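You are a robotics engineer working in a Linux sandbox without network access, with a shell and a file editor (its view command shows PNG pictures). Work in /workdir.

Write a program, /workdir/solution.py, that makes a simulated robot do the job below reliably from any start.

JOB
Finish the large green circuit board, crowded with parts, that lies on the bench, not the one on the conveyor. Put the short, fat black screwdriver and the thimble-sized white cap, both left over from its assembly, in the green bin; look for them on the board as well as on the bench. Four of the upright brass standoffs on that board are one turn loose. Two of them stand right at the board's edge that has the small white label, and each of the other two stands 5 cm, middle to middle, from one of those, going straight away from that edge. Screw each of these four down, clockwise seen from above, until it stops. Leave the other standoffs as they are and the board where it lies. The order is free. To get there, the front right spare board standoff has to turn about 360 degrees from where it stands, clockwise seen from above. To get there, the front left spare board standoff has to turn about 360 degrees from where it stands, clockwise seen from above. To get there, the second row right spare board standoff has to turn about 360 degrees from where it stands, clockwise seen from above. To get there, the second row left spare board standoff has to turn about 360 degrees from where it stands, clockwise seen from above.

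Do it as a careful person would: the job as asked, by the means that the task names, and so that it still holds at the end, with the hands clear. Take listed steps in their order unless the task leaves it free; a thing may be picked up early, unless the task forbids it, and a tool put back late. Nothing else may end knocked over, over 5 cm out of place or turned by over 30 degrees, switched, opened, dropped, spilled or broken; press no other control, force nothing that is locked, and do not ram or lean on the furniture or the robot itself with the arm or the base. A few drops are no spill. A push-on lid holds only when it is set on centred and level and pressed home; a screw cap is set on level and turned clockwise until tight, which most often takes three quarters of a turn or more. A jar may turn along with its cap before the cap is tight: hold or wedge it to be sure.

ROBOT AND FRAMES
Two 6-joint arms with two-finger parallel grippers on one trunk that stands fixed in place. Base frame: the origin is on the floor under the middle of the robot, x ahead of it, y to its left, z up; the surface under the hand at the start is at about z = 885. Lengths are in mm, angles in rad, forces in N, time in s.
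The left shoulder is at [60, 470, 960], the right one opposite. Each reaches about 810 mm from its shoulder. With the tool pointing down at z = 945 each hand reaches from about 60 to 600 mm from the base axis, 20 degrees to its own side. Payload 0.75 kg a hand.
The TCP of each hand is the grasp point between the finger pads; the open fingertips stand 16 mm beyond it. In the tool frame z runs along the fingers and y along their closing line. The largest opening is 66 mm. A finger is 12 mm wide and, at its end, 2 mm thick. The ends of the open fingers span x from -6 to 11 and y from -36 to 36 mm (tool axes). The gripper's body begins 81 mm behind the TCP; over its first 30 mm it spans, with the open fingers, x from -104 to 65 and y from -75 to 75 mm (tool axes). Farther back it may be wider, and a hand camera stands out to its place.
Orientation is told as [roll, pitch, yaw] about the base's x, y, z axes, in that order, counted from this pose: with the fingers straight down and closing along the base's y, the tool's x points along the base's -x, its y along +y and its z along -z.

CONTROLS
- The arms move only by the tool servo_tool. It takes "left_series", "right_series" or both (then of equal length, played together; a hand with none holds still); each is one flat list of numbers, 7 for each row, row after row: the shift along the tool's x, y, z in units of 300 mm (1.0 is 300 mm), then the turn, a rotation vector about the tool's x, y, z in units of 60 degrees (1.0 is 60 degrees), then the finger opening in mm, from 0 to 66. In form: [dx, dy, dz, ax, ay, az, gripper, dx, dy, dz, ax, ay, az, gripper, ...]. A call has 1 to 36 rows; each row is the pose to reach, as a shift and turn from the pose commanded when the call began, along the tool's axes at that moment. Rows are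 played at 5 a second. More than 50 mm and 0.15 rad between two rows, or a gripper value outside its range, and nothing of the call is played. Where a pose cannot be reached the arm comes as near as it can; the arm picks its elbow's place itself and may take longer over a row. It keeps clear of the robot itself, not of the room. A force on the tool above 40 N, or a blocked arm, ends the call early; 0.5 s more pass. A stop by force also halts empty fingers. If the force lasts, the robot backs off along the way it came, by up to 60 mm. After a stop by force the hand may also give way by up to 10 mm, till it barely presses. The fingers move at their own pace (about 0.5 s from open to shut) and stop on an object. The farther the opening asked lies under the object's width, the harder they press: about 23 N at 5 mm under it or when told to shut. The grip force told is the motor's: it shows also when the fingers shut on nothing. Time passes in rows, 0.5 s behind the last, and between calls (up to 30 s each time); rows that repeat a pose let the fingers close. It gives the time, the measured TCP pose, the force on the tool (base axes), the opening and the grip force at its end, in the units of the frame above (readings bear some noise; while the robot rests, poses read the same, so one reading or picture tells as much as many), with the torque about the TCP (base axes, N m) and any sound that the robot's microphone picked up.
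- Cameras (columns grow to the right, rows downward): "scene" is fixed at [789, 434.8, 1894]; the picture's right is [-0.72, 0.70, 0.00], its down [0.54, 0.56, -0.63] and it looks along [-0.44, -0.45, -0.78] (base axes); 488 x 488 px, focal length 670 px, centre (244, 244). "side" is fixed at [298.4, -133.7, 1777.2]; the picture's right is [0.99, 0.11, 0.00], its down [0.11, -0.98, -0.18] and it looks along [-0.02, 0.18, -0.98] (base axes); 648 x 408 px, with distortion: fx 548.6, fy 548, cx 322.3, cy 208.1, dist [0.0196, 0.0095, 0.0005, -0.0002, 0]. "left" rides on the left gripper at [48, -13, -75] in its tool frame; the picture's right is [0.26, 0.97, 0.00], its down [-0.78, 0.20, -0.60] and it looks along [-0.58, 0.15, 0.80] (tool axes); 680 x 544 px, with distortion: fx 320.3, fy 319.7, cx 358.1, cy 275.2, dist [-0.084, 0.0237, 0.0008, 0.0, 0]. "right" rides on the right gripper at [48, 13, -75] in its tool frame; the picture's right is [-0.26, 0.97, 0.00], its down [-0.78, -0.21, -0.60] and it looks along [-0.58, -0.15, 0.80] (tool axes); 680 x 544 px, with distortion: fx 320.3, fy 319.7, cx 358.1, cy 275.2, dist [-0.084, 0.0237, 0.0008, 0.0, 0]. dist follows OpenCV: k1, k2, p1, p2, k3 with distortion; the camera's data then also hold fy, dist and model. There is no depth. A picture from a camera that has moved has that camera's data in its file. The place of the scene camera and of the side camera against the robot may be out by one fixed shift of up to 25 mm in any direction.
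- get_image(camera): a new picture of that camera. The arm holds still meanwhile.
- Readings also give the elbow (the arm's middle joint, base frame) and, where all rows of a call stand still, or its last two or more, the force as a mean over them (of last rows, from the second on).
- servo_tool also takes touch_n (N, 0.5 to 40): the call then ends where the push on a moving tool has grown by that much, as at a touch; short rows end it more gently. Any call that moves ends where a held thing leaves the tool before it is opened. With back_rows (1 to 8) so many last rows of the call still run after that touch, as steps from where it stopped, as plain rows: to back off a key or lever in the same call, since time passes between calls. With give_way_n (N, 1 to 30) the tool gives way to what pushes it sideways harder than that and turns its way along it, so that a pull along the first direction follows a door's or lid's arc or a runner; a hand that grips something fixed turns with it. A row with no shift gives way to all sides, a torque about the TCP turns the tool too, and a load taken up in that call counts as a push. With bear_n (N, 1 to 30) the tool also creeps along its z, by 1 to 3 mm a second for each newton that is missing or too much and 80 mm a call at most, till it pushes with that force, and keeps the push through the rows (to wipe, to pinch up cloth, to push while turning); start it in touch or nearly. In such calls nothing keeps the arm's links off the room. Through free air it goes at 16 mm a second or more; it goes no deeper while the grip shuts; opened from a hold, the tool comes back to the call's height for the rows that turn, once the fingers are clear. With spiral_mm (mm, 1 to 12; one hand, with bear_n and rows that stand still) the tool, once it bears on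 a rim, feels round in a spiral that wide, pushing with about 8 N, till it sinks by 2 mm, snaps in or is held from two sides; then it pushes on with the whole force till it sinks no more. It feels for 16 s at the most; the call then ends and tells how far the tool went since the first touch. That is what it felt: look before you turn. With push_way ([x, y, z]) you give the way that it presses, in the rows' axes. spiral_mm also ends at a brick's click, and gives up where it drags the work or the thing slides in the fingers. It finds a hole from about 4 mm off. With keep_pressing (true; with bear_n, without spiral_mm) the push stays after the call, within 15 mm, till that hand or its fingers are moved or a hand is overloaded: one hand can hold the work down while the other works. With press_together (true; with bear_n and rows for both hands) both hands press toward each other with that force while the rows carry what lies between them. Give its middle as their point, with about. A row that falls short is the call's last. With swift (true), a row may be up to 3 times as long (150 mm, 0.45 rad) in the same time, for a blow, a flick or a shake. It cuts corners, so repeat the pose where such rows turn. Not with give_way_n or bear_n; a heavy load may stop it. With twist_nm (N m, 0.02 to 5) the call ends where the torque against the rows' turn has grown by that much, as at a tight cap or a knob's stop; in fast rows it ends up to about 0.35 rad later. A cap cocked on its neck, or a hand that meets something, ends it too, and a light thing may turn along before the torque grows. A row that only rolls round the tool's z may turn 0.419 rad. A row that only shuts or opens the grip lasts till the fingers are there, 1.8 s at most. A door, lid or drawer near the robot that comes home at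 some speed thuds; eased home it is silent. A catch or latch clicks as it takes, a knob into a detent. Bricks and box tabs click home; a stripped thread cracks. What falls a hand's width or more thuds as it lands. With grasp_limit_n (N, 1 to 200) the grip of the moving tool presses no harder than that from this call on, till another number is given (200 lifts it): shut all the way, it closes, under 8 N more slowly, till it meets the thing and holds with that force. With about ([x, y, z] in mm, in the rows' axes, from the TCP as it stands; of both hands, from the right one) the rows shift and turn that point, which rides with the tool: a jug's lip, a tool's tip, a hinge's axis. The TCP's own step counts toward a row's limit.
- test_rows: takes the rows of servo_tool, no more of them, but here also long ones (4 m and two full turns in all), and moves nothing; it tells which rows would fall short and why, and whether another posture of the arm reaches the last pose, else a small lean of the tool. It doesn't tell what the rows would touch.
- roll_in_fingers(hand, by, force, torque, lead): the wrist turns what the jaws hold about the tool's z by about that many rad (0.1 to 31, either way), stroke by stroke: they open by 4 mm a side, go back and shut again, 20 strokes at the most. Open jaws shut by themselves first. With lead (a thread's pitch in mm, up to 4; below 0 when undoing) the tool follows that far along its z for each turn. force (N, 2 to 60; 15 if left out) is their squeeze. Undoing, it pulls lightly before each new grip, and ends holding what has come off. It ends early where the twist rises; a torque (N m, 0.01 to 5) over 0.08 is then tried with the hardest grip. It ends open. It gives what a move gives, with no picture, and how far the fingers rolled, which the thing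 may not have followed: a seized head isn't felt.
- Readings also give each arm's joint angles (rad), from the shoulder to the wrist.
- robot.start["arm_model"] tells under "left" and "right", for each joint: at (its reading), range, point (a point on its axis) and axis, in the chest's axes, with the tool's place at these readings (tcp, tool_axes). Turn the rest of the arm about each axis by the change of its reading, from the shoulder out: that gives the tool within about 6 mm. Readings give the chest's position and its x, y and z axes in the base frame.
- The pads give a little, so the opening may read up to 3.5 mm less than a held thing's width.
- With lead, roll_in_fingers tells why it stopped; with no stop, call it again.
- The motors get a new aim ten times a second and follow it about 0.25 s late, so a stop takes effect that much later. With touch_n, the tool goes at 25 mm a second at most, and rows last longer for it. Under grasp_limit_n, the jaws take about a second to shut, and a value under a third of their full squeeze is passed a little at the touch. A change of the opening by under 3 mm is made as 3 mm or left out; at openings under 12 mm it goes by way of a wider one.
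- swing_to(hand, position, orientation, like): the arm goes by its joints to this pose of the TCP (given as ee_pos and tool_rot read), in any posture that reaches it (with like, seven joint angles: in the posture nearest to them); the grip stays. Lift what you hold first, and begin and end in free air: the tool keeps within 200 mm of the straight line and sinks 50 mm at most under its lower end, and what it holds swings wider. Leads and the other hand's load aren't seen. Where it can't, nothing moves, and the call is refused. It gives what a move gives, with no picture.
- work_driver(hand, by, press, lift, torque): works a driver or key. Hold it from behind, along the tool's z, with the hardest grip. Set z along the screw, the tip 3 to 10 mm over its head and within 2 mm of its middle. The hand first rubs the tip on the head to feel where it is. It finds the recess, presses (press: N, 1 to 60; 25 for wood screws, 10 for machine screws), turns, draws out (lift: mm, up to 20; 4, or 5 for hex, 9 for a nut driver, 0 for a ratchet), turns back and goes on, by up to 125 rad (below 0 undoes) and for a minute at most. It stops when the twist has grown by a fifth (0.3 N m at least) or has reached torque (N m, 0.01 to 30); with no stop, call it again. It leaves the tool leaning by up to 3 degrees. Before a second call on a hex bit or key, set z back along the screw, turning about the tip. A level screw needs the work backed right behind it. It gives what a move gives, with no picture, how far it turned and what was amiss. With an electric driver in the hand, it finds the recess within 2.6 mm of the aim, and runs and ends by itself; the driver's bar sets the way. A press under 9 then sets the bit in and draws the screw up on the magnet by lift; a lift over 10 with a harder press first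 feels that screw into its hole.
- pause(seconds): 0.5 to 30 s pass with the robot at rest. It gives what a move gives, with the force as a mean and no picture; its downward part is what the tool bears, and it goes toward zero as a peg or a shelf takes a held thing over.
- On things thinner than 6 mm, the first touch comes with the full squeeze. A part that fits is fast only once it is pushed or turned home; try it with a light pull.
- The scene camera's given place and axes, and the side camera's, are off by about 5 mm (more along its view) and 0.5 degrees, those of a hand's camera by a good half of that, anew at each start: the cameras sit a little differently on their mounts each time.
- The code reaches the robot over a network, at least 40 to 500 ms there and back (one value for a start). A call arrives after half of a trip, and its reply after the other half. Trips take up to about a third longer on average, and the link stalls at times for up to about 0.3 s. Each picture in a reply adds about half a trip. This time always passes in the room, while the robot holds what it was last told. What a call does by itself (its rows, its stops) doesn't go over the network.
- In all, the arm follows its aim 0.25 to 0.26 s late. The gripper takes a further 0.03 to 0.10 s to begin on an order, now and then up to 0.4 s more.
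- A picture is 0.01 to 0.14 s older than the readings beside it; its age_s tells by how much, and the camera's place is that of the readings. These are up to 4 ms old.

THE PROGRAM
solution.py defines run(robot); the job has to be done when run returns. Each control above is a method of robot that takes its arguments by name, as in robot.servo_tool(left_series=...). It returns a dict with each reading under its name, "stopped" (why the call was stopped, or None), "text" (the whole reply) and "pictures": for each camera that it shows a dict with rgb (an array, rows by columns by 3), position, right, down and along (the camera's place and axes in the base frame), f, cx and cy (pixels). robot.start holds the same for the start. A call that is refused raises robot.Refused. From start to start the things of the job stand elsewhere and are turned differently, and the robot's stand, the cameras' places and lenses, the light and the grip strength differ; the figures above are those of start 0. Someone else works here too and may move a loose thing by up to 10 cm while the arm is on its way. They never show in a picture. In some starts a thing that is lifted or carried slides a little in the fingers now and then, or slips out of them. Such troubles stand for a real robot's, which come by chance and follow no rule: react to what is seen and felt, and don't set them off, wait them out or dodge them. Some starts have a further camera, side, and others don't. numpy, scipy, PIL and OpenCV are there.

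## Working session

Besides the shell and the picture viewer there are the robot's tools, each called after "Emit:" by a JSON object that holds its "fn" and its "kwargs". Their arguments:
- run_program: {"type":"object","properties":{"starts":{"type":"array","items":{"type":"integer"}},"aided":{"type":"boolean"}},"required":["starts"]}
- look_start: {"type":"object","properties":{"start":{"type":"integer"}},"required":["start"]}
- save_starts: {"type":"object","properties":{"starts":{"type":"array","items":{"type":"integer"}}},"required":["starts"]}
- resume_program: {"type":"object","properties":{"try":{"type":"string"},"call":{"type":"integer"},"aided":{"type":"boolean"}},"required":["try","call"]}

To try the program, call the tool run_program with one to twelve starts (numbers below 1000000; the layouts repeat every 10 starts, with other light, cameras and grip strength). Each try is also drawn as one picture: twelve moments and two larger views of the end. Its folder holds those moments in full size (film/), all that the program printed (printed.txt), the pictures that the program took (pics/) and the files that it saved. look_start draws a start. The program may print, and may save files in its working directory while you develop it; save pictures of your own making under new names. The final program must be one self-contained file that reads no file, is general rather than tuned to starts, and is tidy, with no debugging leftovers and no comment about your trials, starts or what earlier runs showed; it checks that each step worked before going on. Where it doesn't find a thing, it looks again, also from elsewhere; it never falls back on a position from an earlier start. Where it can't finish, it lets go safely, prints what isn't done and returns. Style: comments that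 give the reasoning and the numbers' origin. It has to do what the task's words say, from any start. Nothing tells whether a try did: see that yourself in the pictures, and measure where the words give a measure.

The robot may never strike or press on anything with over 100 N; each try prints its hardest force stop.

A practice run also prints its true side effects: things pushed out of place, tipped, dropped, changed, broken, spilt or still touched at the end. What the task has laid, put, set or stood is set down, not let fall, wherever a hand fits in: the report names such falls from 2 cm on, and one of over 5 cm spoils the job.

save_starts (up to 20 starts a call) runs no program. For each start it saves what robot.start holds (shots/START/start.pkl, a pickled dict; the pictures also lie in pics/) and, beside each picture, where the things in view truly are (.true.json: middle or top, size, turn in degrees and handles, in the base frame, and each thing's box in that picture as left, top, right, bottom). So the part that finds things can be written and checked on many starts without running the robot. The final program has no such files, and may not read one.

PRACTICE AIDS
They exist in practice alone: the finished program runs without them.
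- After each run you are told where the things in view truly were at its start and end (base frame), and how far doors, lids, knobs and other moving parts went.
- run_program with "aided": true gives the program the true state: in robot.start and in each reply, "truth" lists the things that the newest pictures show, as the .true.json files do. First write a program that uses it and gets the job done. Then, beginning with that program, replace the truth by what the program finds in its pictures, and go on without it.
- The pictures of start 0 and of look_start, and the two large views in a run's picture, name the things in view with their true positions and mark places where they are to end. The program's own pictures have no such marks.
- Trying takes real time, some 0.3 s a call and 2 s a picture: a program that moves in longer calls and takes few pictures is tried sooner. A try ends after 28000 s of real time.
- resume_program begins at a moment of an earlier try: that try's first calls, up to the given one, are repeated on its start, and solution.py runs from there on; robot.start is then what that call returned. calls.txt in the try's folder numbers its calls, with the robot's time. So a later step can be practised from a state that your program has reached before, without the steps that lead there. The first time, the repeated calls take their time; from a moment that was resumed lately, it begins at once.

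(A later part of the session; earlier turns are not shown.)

View /workdir/v/left0.png

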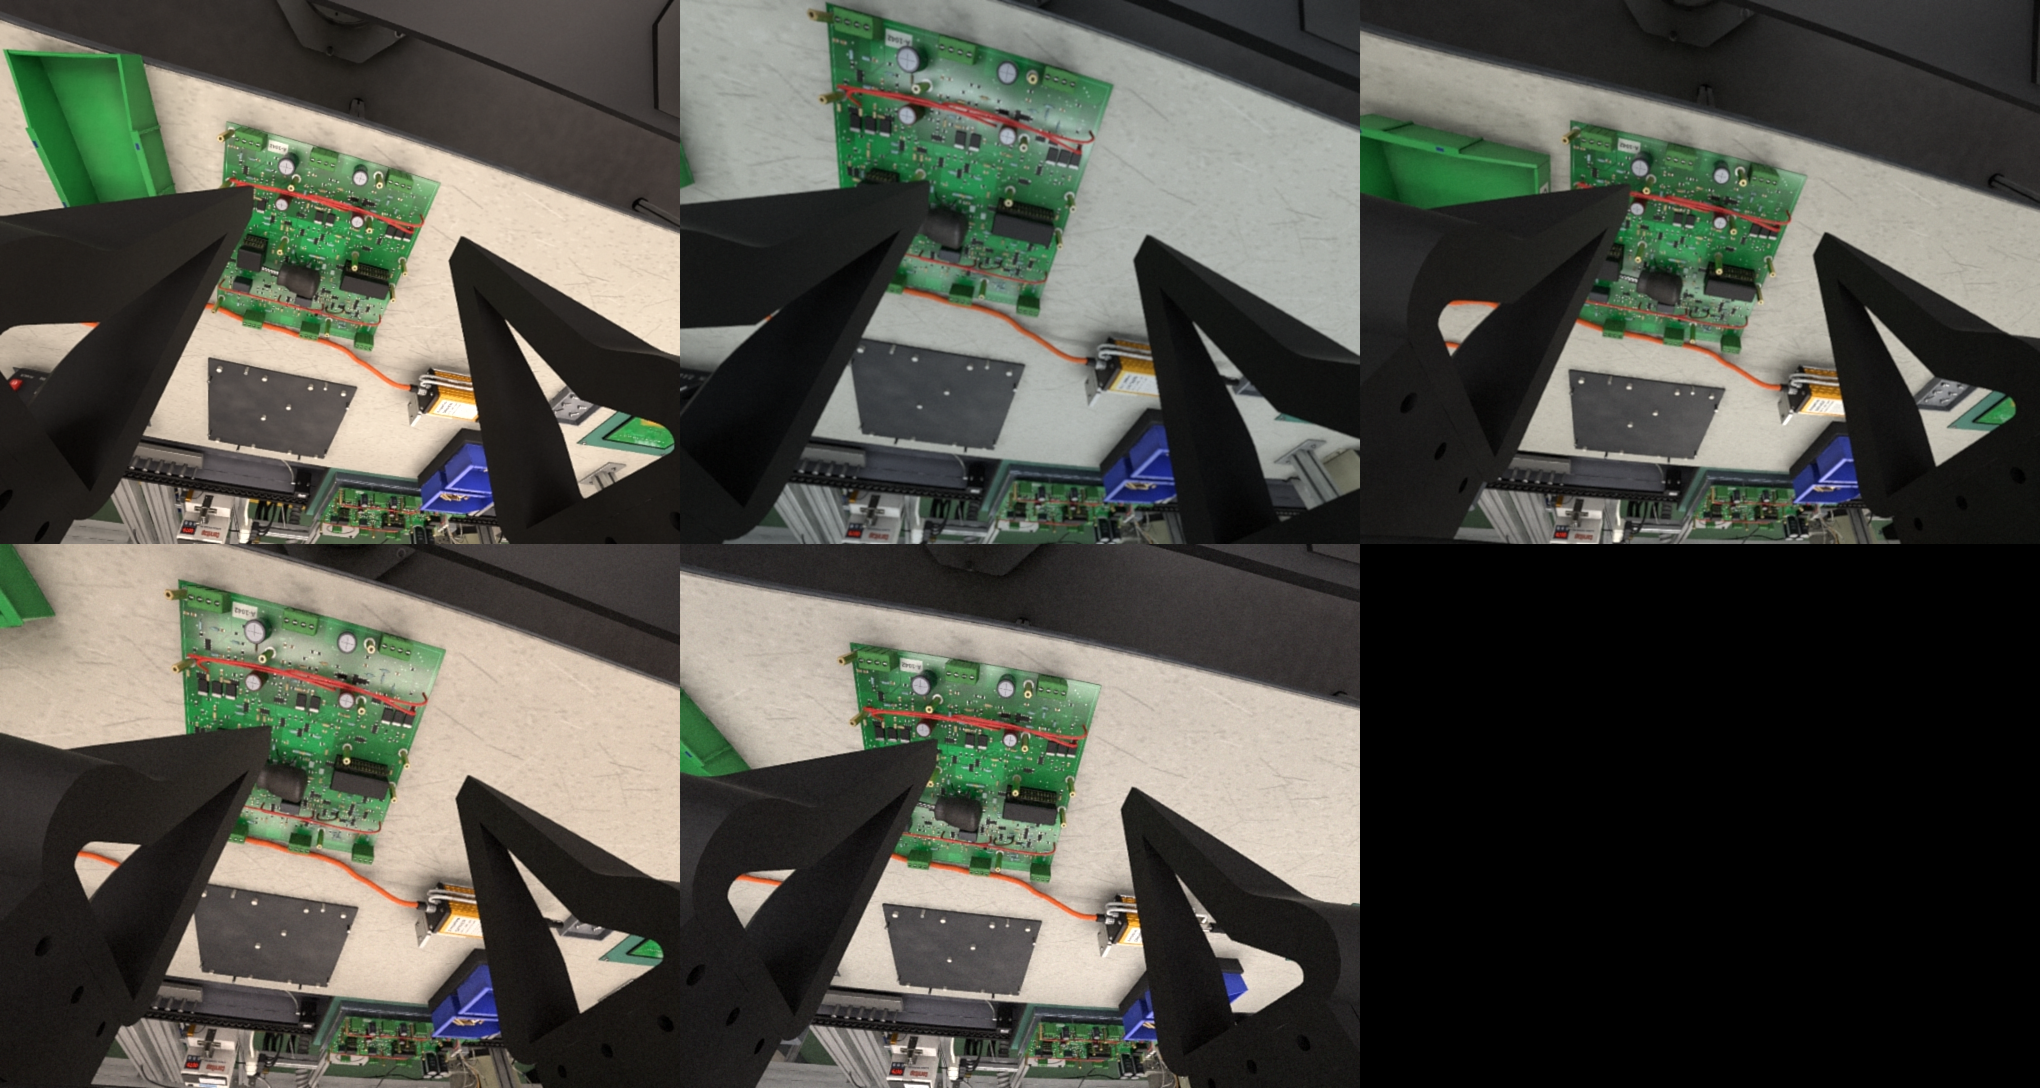

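View /workdir/v/side0.png

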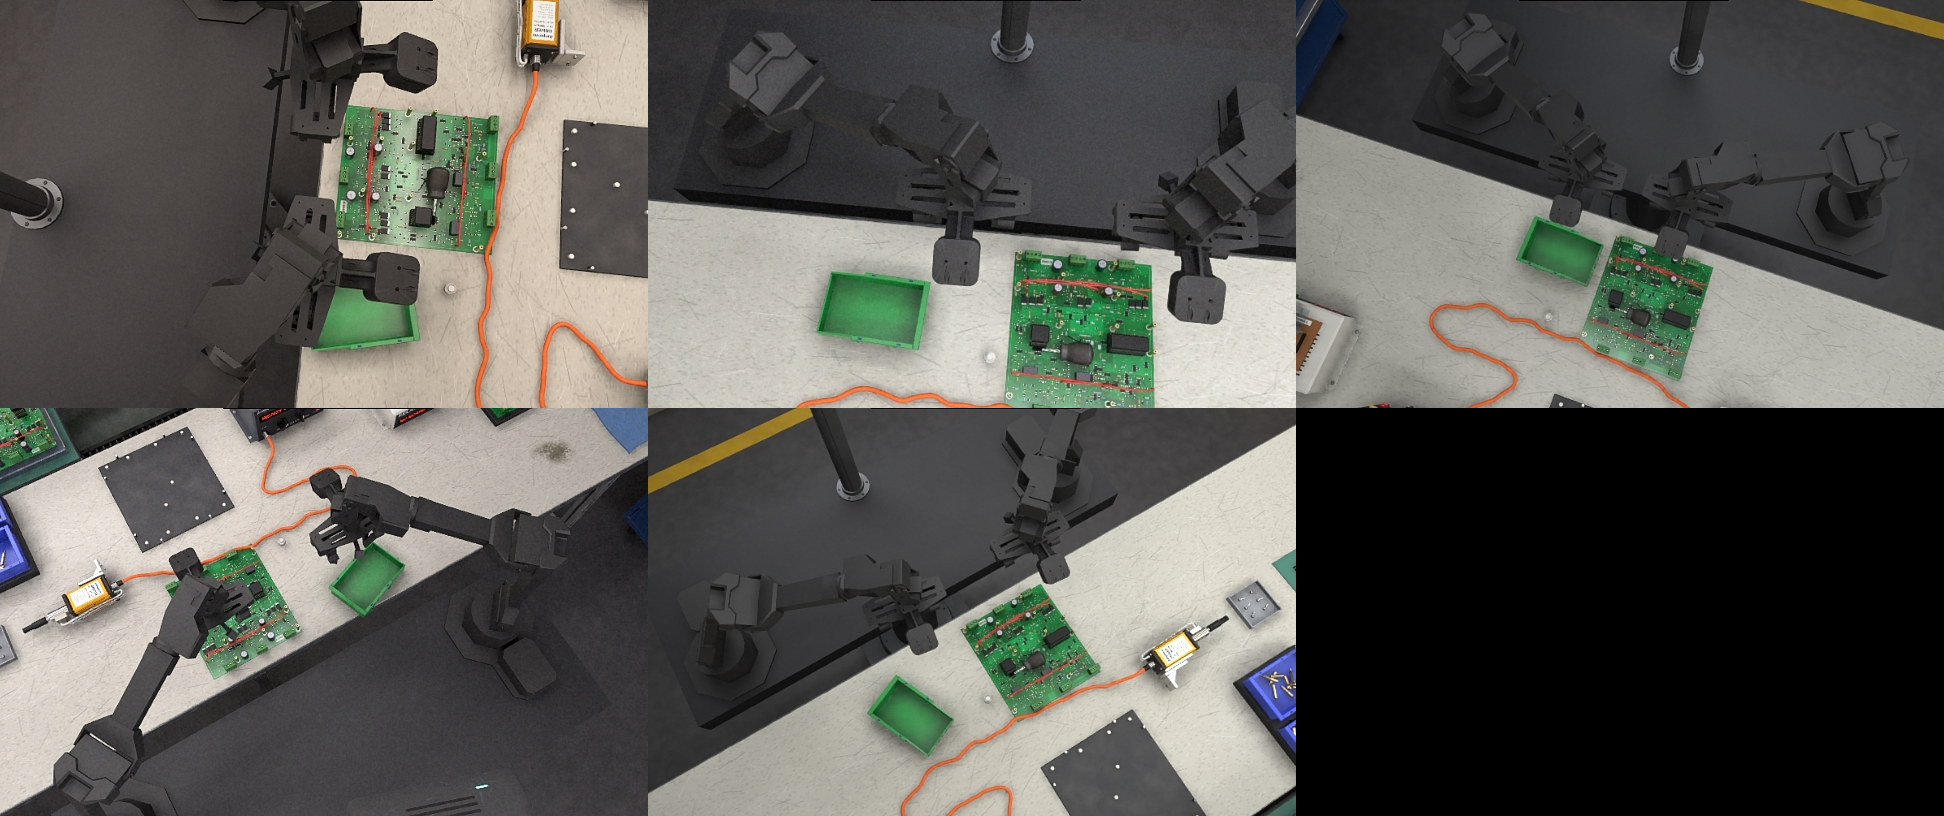

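View /workdir/v/scene0.png

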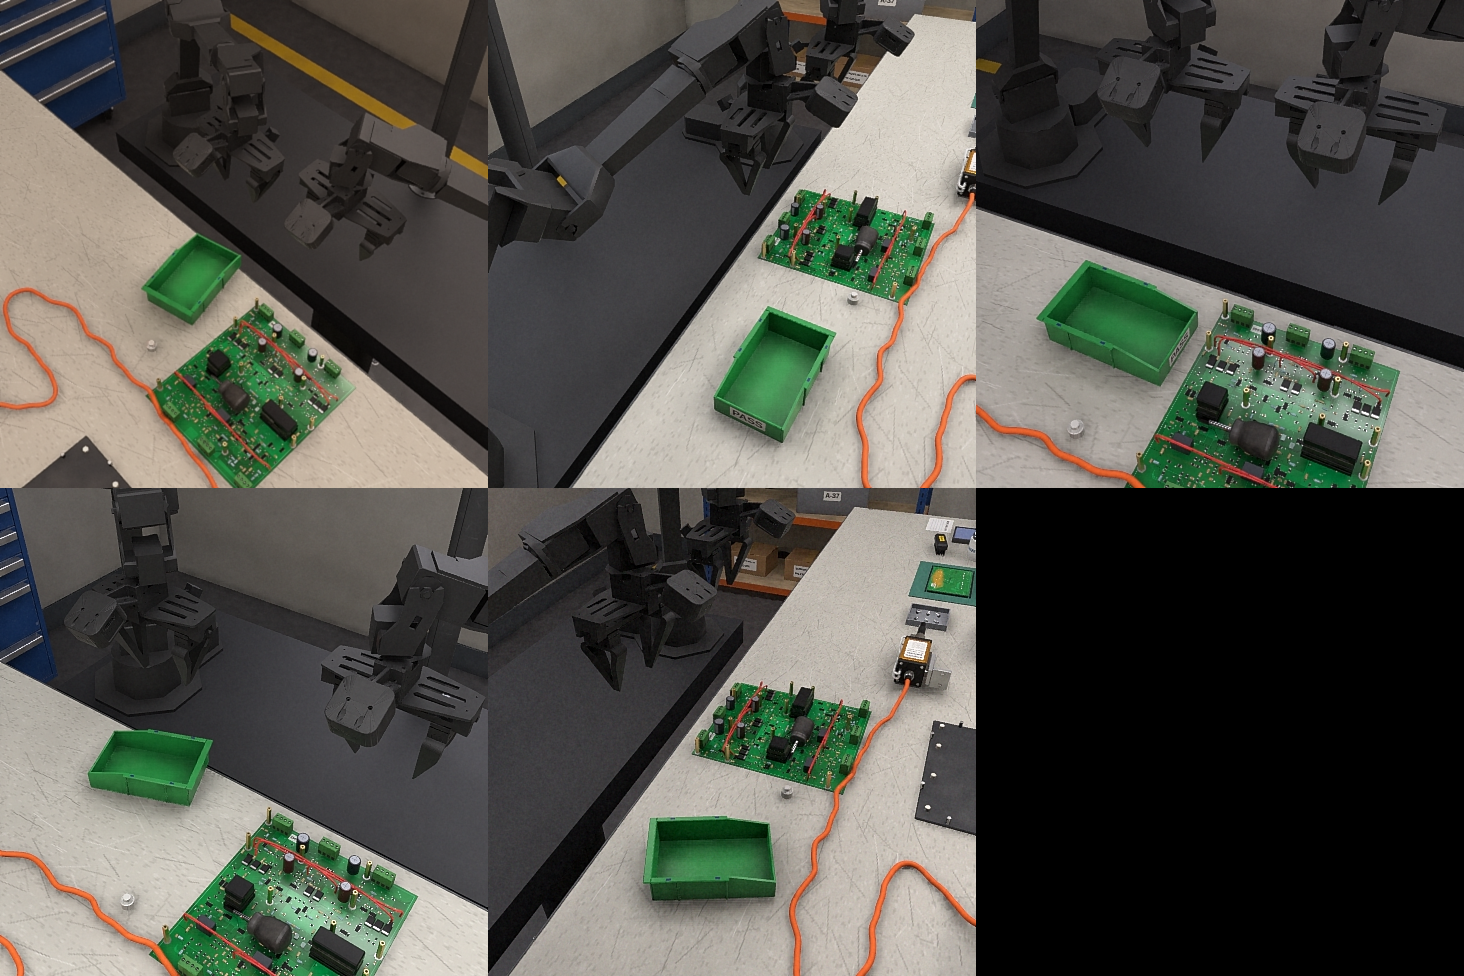

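```bash
cd /workdir; cat > dev/base.py <<'E'
import numpy as np, pickle, cv2
from scipy.spatial.transform import Rotation as Rot
DOWN=np.diag([-1.,1.,-1.])
def rot_of(rpy): return Rot.from_euler('xyz',rpy).as_matrix()@DOWN
def rpy_of(R): return Rot.from_matrix(R@DOWN.T).as_euler('xyz')
def Rz(a): return Rot.from_rotvec([0,0,a]).as_matrix()
class Bot:
    def __init__(s,robot):
        s.r=robot; s.last=robot.start; s.grip={'left':66.,'right':66.}; s.log=[]
    def pose(s,h): return np.array(s.last[h+'_ee_pos']),rot_of(s.last[h+'_tool_rot'])
    def call(s,name,**kw):
        rep=getattr(s.r,name)(**kw)
        s.last={**s.last,**rep}
        return rep
    def show(s,h,tag=''):
        l=s.last
        print(tag,l['time_s'],l[h+'_ee_pos'],l[h+'_tool_rot'],'F',l[h+'_wrist_force'],'T',l[h+'_torque'],'w',l[h+'_grip_width'],l[h+'_gripper_force'],'q',l[h+'_joint angles'],l['stopped'],list(l.get('pictures',{})))
    def move(s,h,p,R=None,grip=None,step=30,hold=1,**kw):
        p0,R0=s.pose(h)
        if R is None: R=R0
        if grip is not None: s.grip[h]=grip
        d=R0.T@(np.array(p)-p0); w=Rot.from_matrix(R0.T@R).as_rotvec()
        n=int(max(1,np.ceil(np.linalg.norm(d)/step),np.ceil(np.linalg.norm(w)/0.13)))
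        rows=[]
        for i in list(range(1,n+1))+[n]*hold:
            rows+= list(d*i/n/300)+list(w*i/n/(np.pi/3))+[s.grip[h]]
        rep=s.call('servo_tool',**{h+'_series':[float(x) for x in rows]},**kw)
        s.show(h,'move')
        return rep
    def snap(s,cam,tag=''):
        rep=s.call('get_image',camera=cam)
        s.log.append((tag,cam,rep))
        return rep
    def save(s): pickle.dump(s.log,open('log.pkl','wb'))
def truth(rep,name):
    for t in rep['truth'] if isinstance(rep['truth'],list) else rep['truth']['things']:
        if name in t['name'] and 'centre' in t: return t
E
cat > dev/e1.py <<'E'
def run(robot):
    b=Bot(robot)
    print(type(robot.start['truth']), [m for m in dir(robot) if not m.startswith('_')])
    T=robot.start
    fl=np.array(truth(T,'front left')['centre']); fr=np.array(truth(T,'front right')['centre'])
    rep=b.move('left',[330,100,1060],DOWN)
    print(rep['text']); print(list(rep))
    rep=b.snap('left','a'); print(rep['text']); print(list(rep))
    b.move('left',[fl[0],fl[1],1000],DOWN,grip=30); b.snap('left','b')
    b.move('left',[fl[0],fl[1],970],DOWN,grip=20); b.snap('left','c')
    b.move('left',[fl[0],fl[1],970],DOWN,grip=0,hold=4); b.snap('left','d')
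    b.move('left',[fl[0],fl[1],955],DOWN,grip=20,hold=3); b.snap('left','e'); b.snap('scene'); b.snap('side')
    b.move('left',[fl[0]+50,fl[1],970],DOWN,grip=66); b.snap('left','f')
    b.move('left',[fl[0]+130,fl[1]-50,990],DOWN,grip=66); b.snap('left','g')
    b.move('left',[260,300,1100],DOWN,grip=66); b.snap('left','h')
    b.move('right',[fr[0],fr[1],1000],DOWN,grip=30); b.snap('right','i')
    b.move('right',[fr[0],fr[1],960],DOWN,grip=20); b.snap('right','j')
    b.move('right',[fr[0],fr[1],1000],DOWN,grip=66)
    b.move('right',[440,-90,1000],DOWN,grip=66); b.snap('right','k')
    b.move('right',[330,-130,1060],DOWN,grip=66); b.snap('right','l')
    b.save()
E
cat dev/base.py dev/e1.py > solution.py
```

```text
(no output)
```

Emit:
{"fn": "run_program", "kwargs": {"starts": [0], "aided": true}}

```text
start 0: the program ran to its end; ended at 25 s after 27 calls; force stops 0; side effects: none; picture: runs/002_start0/film.png
truly, at the start (base frame, mm): stubby screwdriver middle [460.0, 70.0, 903.0], turned -90.0 degrees; green pass bin top [353.0, -125.0, 888.0], turned 13.0 degrees; front right spare board standoff middle [311.0, -8.0, 903.0], turned to 1080.0 degrees (shut 0.0, open 1440.0); front left spare board standoff middle [314.0, 147.0, 903.0], turned to 1080.0 degrees (shut 0.0, open 1440.0); second row right spare board standoff middle [364.0, -6.0, 903.0], turned to 1080.0 degrees (shut 0.0, open 1440.0); second row left spare board standoff middle [364.0, 152.0, 903.0], turned to 1080.0 degrees (shut 0.0, open 1440.0); white dust cap middle [493.0, -75.0, 894.0], turned 72.0 degrees; green pass bin middle [354.0, -125.0, 907.0], turned 13.0 degrees; second row middle spare board standoff middle [341.0, 64.0, 902.0], turned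 to 1440.0 degrees (shut 0.0, open 1440.0); third row left spare board standoff middle [414.0, 150.0, 902.0], turned to 1440.0 degrees (shut 0.0, open 1440.0); third row right spare board standoff middle [418.0, 64.0, 902.0], turned to 1440.0 degrees (shut 0.0, open 1440.0); left edge near spare board standoff middle [406.0, 208.0, 902.0], turned to 1440.0 degrees (shut 0.0, open 1440.0); spare circuit board middle [430.0, 100.0, 902.0], turned -90.0 degrees; left edge far spare board standoff middle [447.0, 208.0, 902.0], turned to 1440.0 degrees (shut 0.0, open 1440.0); rear right spare board standoff middle [532.0, -8.0, 902.0], turned to 1440.0 degrees (shut 0.0, open 1440.0); rear left spare board standoff middle [529.0, 143.0, 902.0], turned to 1440.0 degrees (shut 0.0, open 1440.0)
truly, at the end (base frame, mm): stubby screwdriver middle [460.0, 70.0, 903.0], turned -90.0 degrees; green pass bin top [353.0, -125.0, 888.0], turned 13.0 degrees; front right spare board standoff middle [311.0, -8.0, 903.0], turned to 1080.0 degrees (shut 0.0, open 1440.0); front left spare board standoff middle [314.0, 147.0, 903.0], turned to 1080.0 degrees (shut 0.0, open 1440.0); second row right spare board standoff middle [364.0, -6.0, 903.0], turned to 1080.0 degrees (shut 0.0, open 1440.0); second row left spare board standoff middle [364.0, 152.0, 903.0], turned to 1080.0 degrees (shut 0.0, open 1440.0); white dust cap middle [493.0, -75.0, 894.0], turned 72.0 degrees; green pass bin middle [354.0, -125.0, 907.0], turned 13.0 degrees; second row middle spare board standoff middle [341.0, 64.0, 902.0], turned to 1440.0 degrees (shut 0.0, open 1440.0); third row right spare board standoff middle [418.0, 64.0, 902.0], turned to 1440.0 degrees (shut 0.0, open 1440.0); left edge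 near spare board standoff middle [406.0, 208.0, 902.0], turned to 1440.0 degrees (shut 0.0, open 1440.0); rear right spare board standoff middle [532.0, -8.0, 902.0], turned to 1440.0 degrees (shut 0.0, open 1440.0); left edge far spare board standoff middle [447.0, 208.0, 902.0], turned to 1440.0 degrees (shut 0.0, open 1440.0); third row left spare board standoff middle [414.0, 150.0, 902.0], turned to 1440.0 degrees (shut 0.0, open 1440.0); spare circuit board middle [430.0, 100.0, 902.0], turned -90.0 degrees; orange driver cord middle [608.0, -89.0, 892.0]
truly, parts that move: front right spare board standoff turns from 0 (shut) to 1440 (open) degrees: 1080 at the start, 1080 to 1080 on the way, 1080 at the end; front left spare board standoff turns from 0 (shut) to 1440 (open) degrees: 1080 at the start, 1080 to 1080 on the way, 1080 at the end; second row right spare board standoff turns from 0 (shut) to 1440 (open) degrees: 1080 at the start, 1080 to 1080 on the way, 1080 at the end; second row left spare board standoff turns from 0 (shut) to 1440 (open) degrees: 1080 at the start, 1080 to 1080 on the way, 1080 at the end; second row middle spare board standoff turns from 0 (shut) to 1440 (open) degrees: 1440 at the start, 1440 to 1440 on the way, 1440 at the end; third row left spare board standoff turns from 0 (shut) to 1440 (open) degrees: 1440 at the start, 1440 to 1440 on the way, 1440 at the end; third row right spare board standoff turns from 0 (shut) to 1440 (open) degrees: 1440 at the start, 1440 to 1440 on the way, 1440 at the end; left edge near spare board standoff turns from 0 (shut) to 1440 (open) degrees: 1440 at the start, 1440 to 1440 on the way, 1440 at the end
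], [0.0, 1.0, 0.0], [0.0, 0.0, 1.0]]
['stopped', 'text', 'time_s', 'left_ee_pos', 'left_tool_rot', 'left_wrist_force', 'left_torque', 'left_grip_width', 'left_gripper_force', 'left_joint angles', 'left_elbow', 'right_ee_pos', 'right_tool_rot', 'right_wrist_force', 'right_torque', 'right_grip_width', 'right_gripper_force', 'right_joint angles', 'right_elbow', "left joints allow a turn about the tool's z of", 'chest position', 'chest axes', 'truth', 'pictures']
taken
['stopped', 'text', 'taken', 'truth', 'pictures']
move 3.4 [315.0, 146.4, 985.7] [0.022, 0.021, 0.0] F [10.8, -13.8, 3.5] T [0.32, 0.36, -0.02] w 30.0 0.0 q [0.902, 0.218, 0.0, 1.534, 0.003, 1.421, 0.899] None []
move 4.7 [314.6, 147.3, 970.3] [-0.002, 0.002, 0.0] F [10.5, -13.9, 2.0] T [0.35, 0.28, 0.01] w 20.0 0.2 q [0.902, 0.206, 0.0, 1.607, 0.003, 1.33, 0.901] None []
move 6.7 [314.9, 147.9, 970.5] [-0.002, -0.004, 0.0] F [11.0, -12.0, 2.1] T [0.28, 0.39, 0.02] w 0.0 18.0 q [0.902, 0.202, 0.0, 1.609, -0.002, 1.326, 0.901] None []
move 8.3 [315.0, 146.9, 962.7] [-0.012, -0.014, 0.0] F [4.7, -6.5, 4.5] T [0.4, 0.21, -0.02] w 20.0 0.1 q [0.904, 0.202, 0.0, 1.637, -0.002, 1.285, 0.904] None []
move 10.4 [361.3, 147.5, 971.4] [-0.007, -0.004, 0.007] F [-11.6, 11.4, -5.8] T [-0.36, -0.32, 0.07] w 66.0 0.0 q [0.819, 0.3, 0.0, 1.466, 0.002, 1.37, 0.824] None []
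move 12.4 [443.5, 95.2, 989.8] [0.0, 0.004, -0.004] F [-21.0, 19.2, -8.2] T [-0.31, -0.3, 0.02] w 66.0 0.0 q [0.773, 0.702, 0.0, 0.738, 0.002, 1.705, 0.77] None []
move 15.5 [264.5, 298.2, 1097.6] [0.002, 0.005, -0.004] F [8.2, -8.9, 3.4] T [-0.3, -0.39, 0.02] w 66.0 0.0 q [0.696, -0.295, 0.0, 1.754, 0.002, 1.686, 0.693] None []
move 17.6 [310.9, -12.0, 1002.7] [-0.007, 0.002, 0.0] F [-12.4, -23.8, -7.3] T [-0.42, 0.19, 0.04] w 30.0 0.0 q [1.07, 0.634, 0.0, 0.817, -0.002, 1.698, 1.068] None []
move 19.2 [313.3, -4.6, 964.2] [0.016, -0.01, 0.0] F [4.4, 4.4, 7.2] T [-0.45, 0.16, 0.05] w 20.0 0.1 q [1.073, 0.635, 0.0, 0.941, 0.0, 1.546, 1.072] None []
move 20.7 [310.0, -8.5, 995.7] [-0.007, 0.002, -0.002] F [-14.1, -25.0, -9.4] T [0.4, -0.18, 0.03] w 65.6 0.0 q [1.075, 0.646, 0.0, 0.82, -0.002, 1.684, 1.075] None []
move 22.7 [437.4, -88.0, 999.9] [0.003, 0.002, 0.003] F [-23.3, -21.8, -10.8] T [0.24, -0.36, -0.05] w 65.6 0.3 q [0.791, 0.714, 0.0, 0.684, 0.003, 1.744, 0.787] None []
move 24.9 [335.3, -128.6, 1048.6] [-0.017, 0.017, 0.0] F [14.2, 16.4, 7.2] T [-0.11, 0.18, 0.04] w 65.6 0.0 q [0.89, 0.295, 0.0, 1.213, 0.003, 1.658, 0.888] None []
```

```bash
cd /workdir; ls runs/002_start0 runs/002_start0/pics | head -70 | tr '\n' ' '; head -30 runs/002_start0/printed.txt; cat > dev/mont.py <<'E'
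import sys,cv2,numpy as np
def mont(ims,cols,out,scale=1):
    ims=[cv2.resize(i,None,fx=scale,fy=scale,interpolation=cv2.INTER_AREA if scale<1 else cv2.INTER_CUBIC) for i in ims]
    h=max(i.shape[0] for i in ims); w=max(i.shape[1] for i in ims)
    rows=(len(ims)+cols-1)//cols
    M=np.zeros((rows*h,cols*w,3),np.uint8)
    for k,i in enumerate(ims): M[(k//cols)*h:(k//cols)*h+i.shape[0],(k%cols)*w:(k%cols)*w+i.shape[1]]=i
    cv2.imwrite(out,M)
if __name__=='__main__':
    mont([cv2.imread(f) for f in sys.argv[4:]],int(sys.argv[2]),sys.argv[1],float(sys.argv[3]))
E
python3 - <<'E'
import pickle,sys
sys.path.insert(0,'dev')
from mont import mont
L=pickle.load(open('runs/002_start0/log.pkl','rb'))
D={t:r['pictures'][c]['rgb'][...,::-1] for t,c,r in L if t}
mont([D[k] for k in 'abdegk'],3,'v/a.png')
E
```

```text
runs/002_start0: calls.txt film film.png log.pkl pics printed.txt solution.py  runs/002_start0/pics: 000_left.json 000_left.png 000_right.json 000_right.png 000_scene.json 000_scene.png 000_side.json 000_side.png 002_left.json 002_left.png 004_left.json 004_left.png 006_left.json 006_left.png 009_left.json 009_left.png 011_left.json 011_left.png 012_scene.json 012_scene.png 013_side.json 013_side.png 015_left.json 015_left.png 017_left.json 017_left.png 020_left.json 020_left.png 022_right.json 022_right.png 024_right.json 024_right.png 028_right.json 028_right.png 030_right.json 030_right.png <class 'list'> ['Refused', 'start']
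move 1.6 [327.7, 99.3, 1067.0] [-0.007, -0.005, -0.002] F [1.7, -3.3, 6.6] T [0.3, 0.37, 0.04] w 66.0 0.0 q [0.944, 0.351, 0.0, 1.066, 0.0, 1.716, 0.942] None []
time_s: 1.6
left_ee_pos: [327.7, 99.3, 1067.0]
left_tool_rot: [-0.007, -0.005, -0.002]
left_wrist_force: [1.7, -3.3, 6.6]
left_torque: [0.3, 0.37, 0.04]
left_grip_width: 66.0
left_gripper_force: 0.0
left_joint angles: [0.944, 0.351, 0.0, 1.066, 0.0, 1.716, 0.942]
left_elbow: [153.1, 341.0, 1221.0]
right_ee_pos: [274.2, -94.1, 1115.1]
right_tool_rot: [-0.01, 0.007, 0.002]
right_wrist_force: [-4.1, -6.4, -5.4]
right_torque: [0.3, -0.26, 0.01]
right_grip_width: 66.0
right_gripper_force: 0.0
right_joint angles: [1.052, 0.309, 0.0, 0.967, 0.002, 1.878, 1.051]
right_elbow: [132.8, -340.9, 1227.9]
left joints allow a turn about the tool's z of: [3.84, -2.094]
chest position: [-0.1, -0.0, 959.9]
chest axes: [[1.0, 0.0, 0.0], [0.0, 1.0, 0.0], [0.0, 0.0, 1.0]]
['stopped', 'text', 'time_s', 'left_ee_pos', 'left_tool_rot', 'left_wrist_force', 'left_torque', 'left_grip_width', 'left_gripper_force', 'left_joint angles', 'left_elbow', 'right_ee_pos', 'right_tool_rot', 'right_wrist_force', 'right_torque', 'right_grip_width', 'right_gripper_force', 'right_joint angles', 'right_elbow', "left joints allow a turn about the tool's z of", 'chest position', 'chest axes', 'truth', 'pictures']
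taken
['stopped', 'text', 'taken', 'truth', 'pictures']
move 3.4 [315.0, 146.4, 985.7] [0.022, 0.021, 0.0] F [10.8, -13.8, 3.5] T [0.32, 0.36, -0.02] w 30.0 0.0 q [0.902, 0.218, 0.0, 1.534, 0.003, 1.421, 0.899] None []
move 4.7 [314.6, 147.3, 970.3] [-0.002, 0.002, 0.0] F [10.5, -13.9, 2.0] T [0.35, 0.28, 0.01] w 20.0 0.2 q [0.902, 0.206, 0.0, 1.607, 0.003, 1.33, 0.901] None []
move 6.7 [314.9, 147.9, 970.5] [-0.002, -0.004, 0.0] F [11.0, -12.0, 2.1] T [0.28, 0.39, 0.02] w 0.0 18.0 q [0.902, 0.202, 0.0, 1.609, -0.002, 1.326, 0.901] None []
move 8.3 [315.0, 146.9, 962.7] [-0.012, -0.014, 0.0] F [4.7, -6.5, 4.5] T [0.4, 0.21, -0.02] w 20.0 0.1 q [0.904, 0.202, 0.0, 1.637, -0.002, 1.285, 0.904] None []
move 10.4 [361.3, 147.5, 971.4] [-0.007, -0.004, 0.007] F [-11.6, 11.4, -5.8] T [-0.36, -0.32, 0.07] w 66.0 0.0 q [0.819, 0.3, 0.0, 1.466, 0.002, 1.37, 0.824] None []
```

View /workdir/v/a.png

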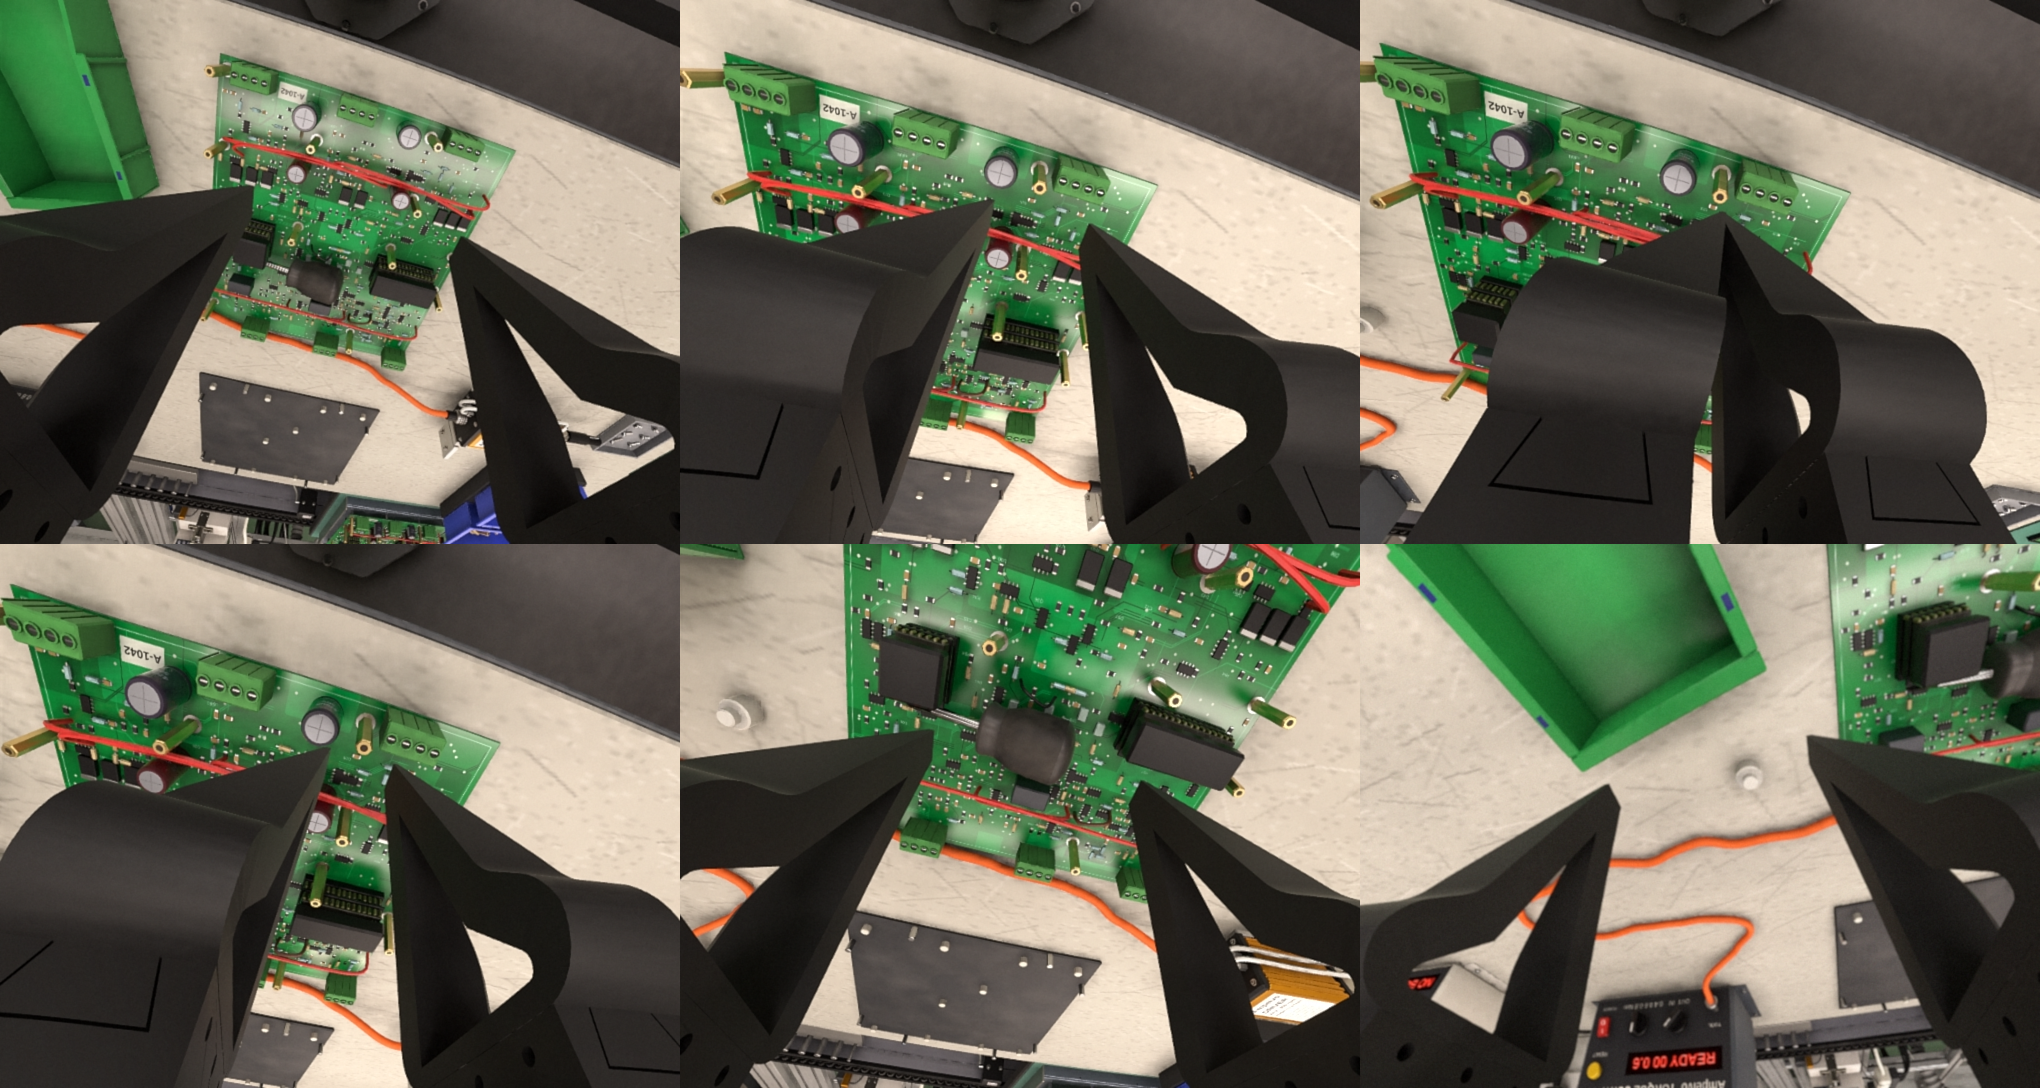

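```bash
cd /workdir; python3 - <<'E'
import pickle,sys,cv2
sys.path.insert(0,'dev')
from mont import mont
L=pickle.load(open('runs/002_start0/log.pkl','rb'))
D={t:r['pictures'][c]['rgb'][...,::-1] for t,c,r in L if t}
mont([D['e'][130:330,270:470],D['g'][110:310,220:420],D['k'][130:330,290:490],D['j'][110:310,220:420],D['a'][40:240,190:390],D['a'][100:300,340:540]],3,'v/a.png',3)
print([ (k,v) for k,v in L[0][2]['pictures']['left'].items() if k!='rgb'])
E
```

```text
[('position', array([ 279. ,   87.7, 1141. ])), ('right', array([-0.2533,  0.9673, -0.0055])), ('down', array([0.7736, 0.206 , 0.5993])), ('along', array([ 0.5809,  0.1476, -0.8005])), ('f', 320.3), ('cx', 358.1), ('cy', 275.2), ('fy', 319.7), ('dist', array([-0.084 ,  0.0237,  0.0008,  0.    ,  0.    ])), ('model', 'radial'), ('age_s', 0.053)]
```

View /workdir/v/a.png

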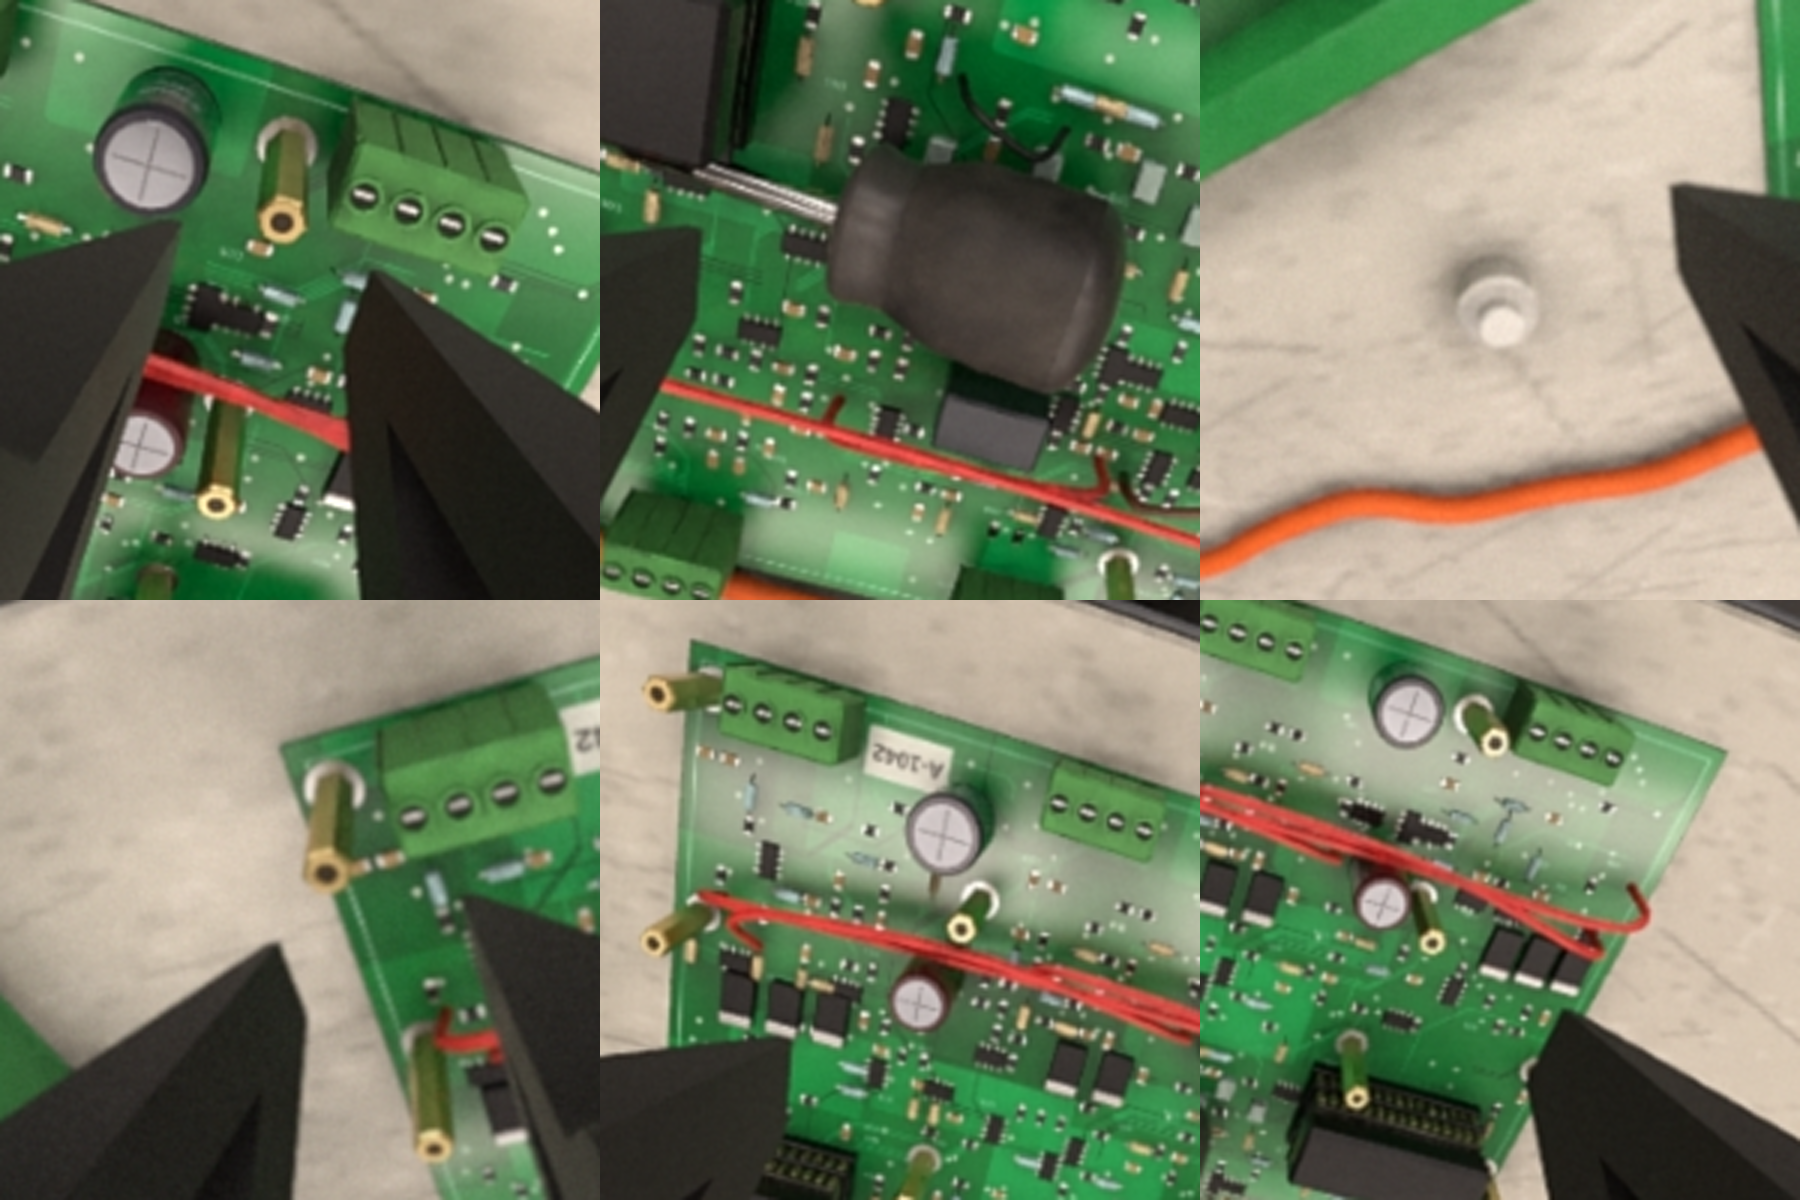

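```bash
cd /workdir; cat > dev/t1.py <<'E'
import pickle,sys,cv2,numpy as np
sys.path.insert(0,'dev')
from base import *
np.set_printoptions(precision=2,suppress=True,linewidth=150)
L=pickle.load(open('runs/002_start0/log.pkl','rb'))
D={t:r['pictures'][c] for t,c,r in L if t}
p=D['a']
K=np.array([[p['f'],0,p['cx']],[0,p['fy'],p['cy']],[0,0,1]])
obj=np.array([[311,-8,918],[364,-6,918],[341,64,917.5],[314,147,918],[364,152,918],[414,150,917.5]],float)
img=np.array([[209,71],[207.7,154],[310.3,149.3],[438.3,147.3],[417.3,213.7],[392,266]])
Rc=np.array([p['right'],p['down'],p['along']])
ok,rv,tv=cv2.solvePnP(obj,img,K,p['dist'],cv2.Rodrigues(Rc)[0],(-Rc@p['position']).reshape(3,1),True)
R=cv2.Rodrigues(rv)[0]; c=-R.T@tv.ravel()
print(c,p['position'],np.degrees(Rot.from_matrix(R.T@Rc).as_rotvec()))
print(cv2.projectPoints(obj,rv,tv,K,p['dist'])[0][:,0]-img)
def back(uv,z):
    n=cv2.undistortPoints(np.array([[uv]],float),K,p['dist'])[0,0]; d=R.T@np.r_[n,1]; return c+d*(z-c[2])/d[2]
for uv,z in [((220.7,53.3),887),((515.7,150.7),887),((305,117),910),((409,137),910),((292.5,93),887)]: print(back(uv,z))
tcp=c+R.T@Rc@(np.array([327.7,99.3,1067])-p['position']); print(tcp)
E
python3 dev/t1.py; cat runs/002_start0/calls.txt | head -8 | cut -c1-250
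```

```text
[ 281.48   87.81 1145.31] [ 279.    87.7 1141. ] [-2.05  2.16  1.75]
[[-0.06 -0.22]
 [ 0.05  0.  ]
 [ 0.1   0.09]
 [-0.37 -0.04]
 [-0.05  0.35]
 [ 0.39 -0.16]]
[301.97 -13.58 887.  ]
[301.91 214.05 887.  ]
[322.84  55.08 910.  ]
[314.79 127.17 910.  ]
[313.38  39.77 887.  ]
[ 327.02   98.16 1069.14]
1 1.6 s servo_tool
2 1.8 s get_image
3 3.4 s servo_tool
4 3.6 s get_image
5 4.7 s servo_tool
6 4.9 s get_image
7 6.7 s servo_tool
8 6.8 s get_image
```

```bash
cd /workdir; cat >> dev/base.py <<'E'
class Kin:
    def __init__(s,start,h):
        m=start['arm_model'][h]; s.idx=[0,1,3,4,5,6]
        C=np.array(start['chest axes']).T; o=np.array(start['chest position'])
        s.q0=np.array(m['at'])[s.idx]; s.pt=(np.array(m['point'])@C.T+o)[s.idx]
        ax=(np.array(m['axis'])@C.T)[s.idx]; s.ax=ax/np.linalg.norm(ax,axis=1)[:,None]
        s.p0=C@m['tcp']+o; s.R0=Rot.from_matrix(C@np.array(m['tool_axes']).T).as_matrix(); s.rng=np.array(m['range'])[s.idx]
    def fk(s,q):
        R=np.eye(3); t=np.zeros(3); A=[];P=[]
        for a,p,d in zip(s.ax,s.pt,q-s.q0):
            A.append(R@a); P.append(R@p+t)
            Q=Rot.from_rotvec(a*d).as_matrix(); t=t+R@(p-Q@p); R=R@Q
        p=R@s.p0+t; A=np.array(A)
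        return p,R@s.R0,np.vstack([np.cross(A,p-np.array(P)).T,A.T])
    def ik(s,p,R,q):
        q=np.array(q,float)
        for _ in range(60):
            p1,R1,J=s.fk(q); e=np.r_[p-p1,Rot.from_matrix(R@R1.T).as_rotvec()]
            W=np.r_[np.ones(3)/300,np.ones(3)]; Jw=J*W[:,None]
            d=np.linalg.solve(Jw.T@Jw+1e-5*np.eye(6),Jw.T@(e*W)); q+=d*min(1,0.3/(np.abs(d).max()+1e-12))
            if np.abs(d).max()<1e-6: break
        return q
E
cat > dev/e2.py <<'E'
def run(robot):
    b=Bot(robot); rng=np.random.default_rng(1); out=[]
    cmd={h:b.pose(h) for h in ('left','right')}
    def go(tg,hold=2):
        ser={}; n=1; dw={}
        for h,(p,R) in tg.items():
            p0,R0=cmd[h]; d=R0.T@(np.array(p)-p0); w=Rot.from_matrix(R0.T@R).as_rotvec(); dw[h]=d,w
            n=int(max(n,np.ceil(np.linalg.norm(d)/25),np.ceil(np.linalg.norm(w)/0.13)))
        for h,(d,w) in dw.items():
            rows=[]
            for i in list(range(1,n+1))+[n]*hold: rows+=list(d*i/n/300)+list(w*i/n/(np.pi/3))+[66]
            ser[h+'_series']=[float(x) for x in rows]; cmd[h]=(np.array(tg[h][0],float),tg[h][1])
        rep=b.call('servo_tool',**ser); out.append((dict(cmd),{k:v for k,v in rep.items() if k not in('truth','pictures')}))
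    for c in [(300,200,1020),(400,170,1000),(250,200,1060)]:
        c=np.array(c,float); m=np.array([1,-1,1])
        go({'left':(c,DOWN),'right':(c*m,DOWN)})
        for k in range(24):
            s=[20,8,3][k//8]
            go({h:(c*mm+rng.uniform(-s,s,3),Rot.from_rotvec(rng.uniform(-s,s,3)*0.004).as_matrix()@DOWN) for h,mm in (('left',1),('right',m))})
        for k in range(2):
            rep=b.call('pause',seconds=2); out.append((dict(cmd),{k:v for k,v in rep.items() if k not in('truth','pictures')}))
    pickle.dump(({k:v for k,v in robot.start.items() if k!='pictures'},out),open('log.pkl','wb'))
E
cat dev/base.py dev/e2.py > solution.py
```

```text
(no output)
```

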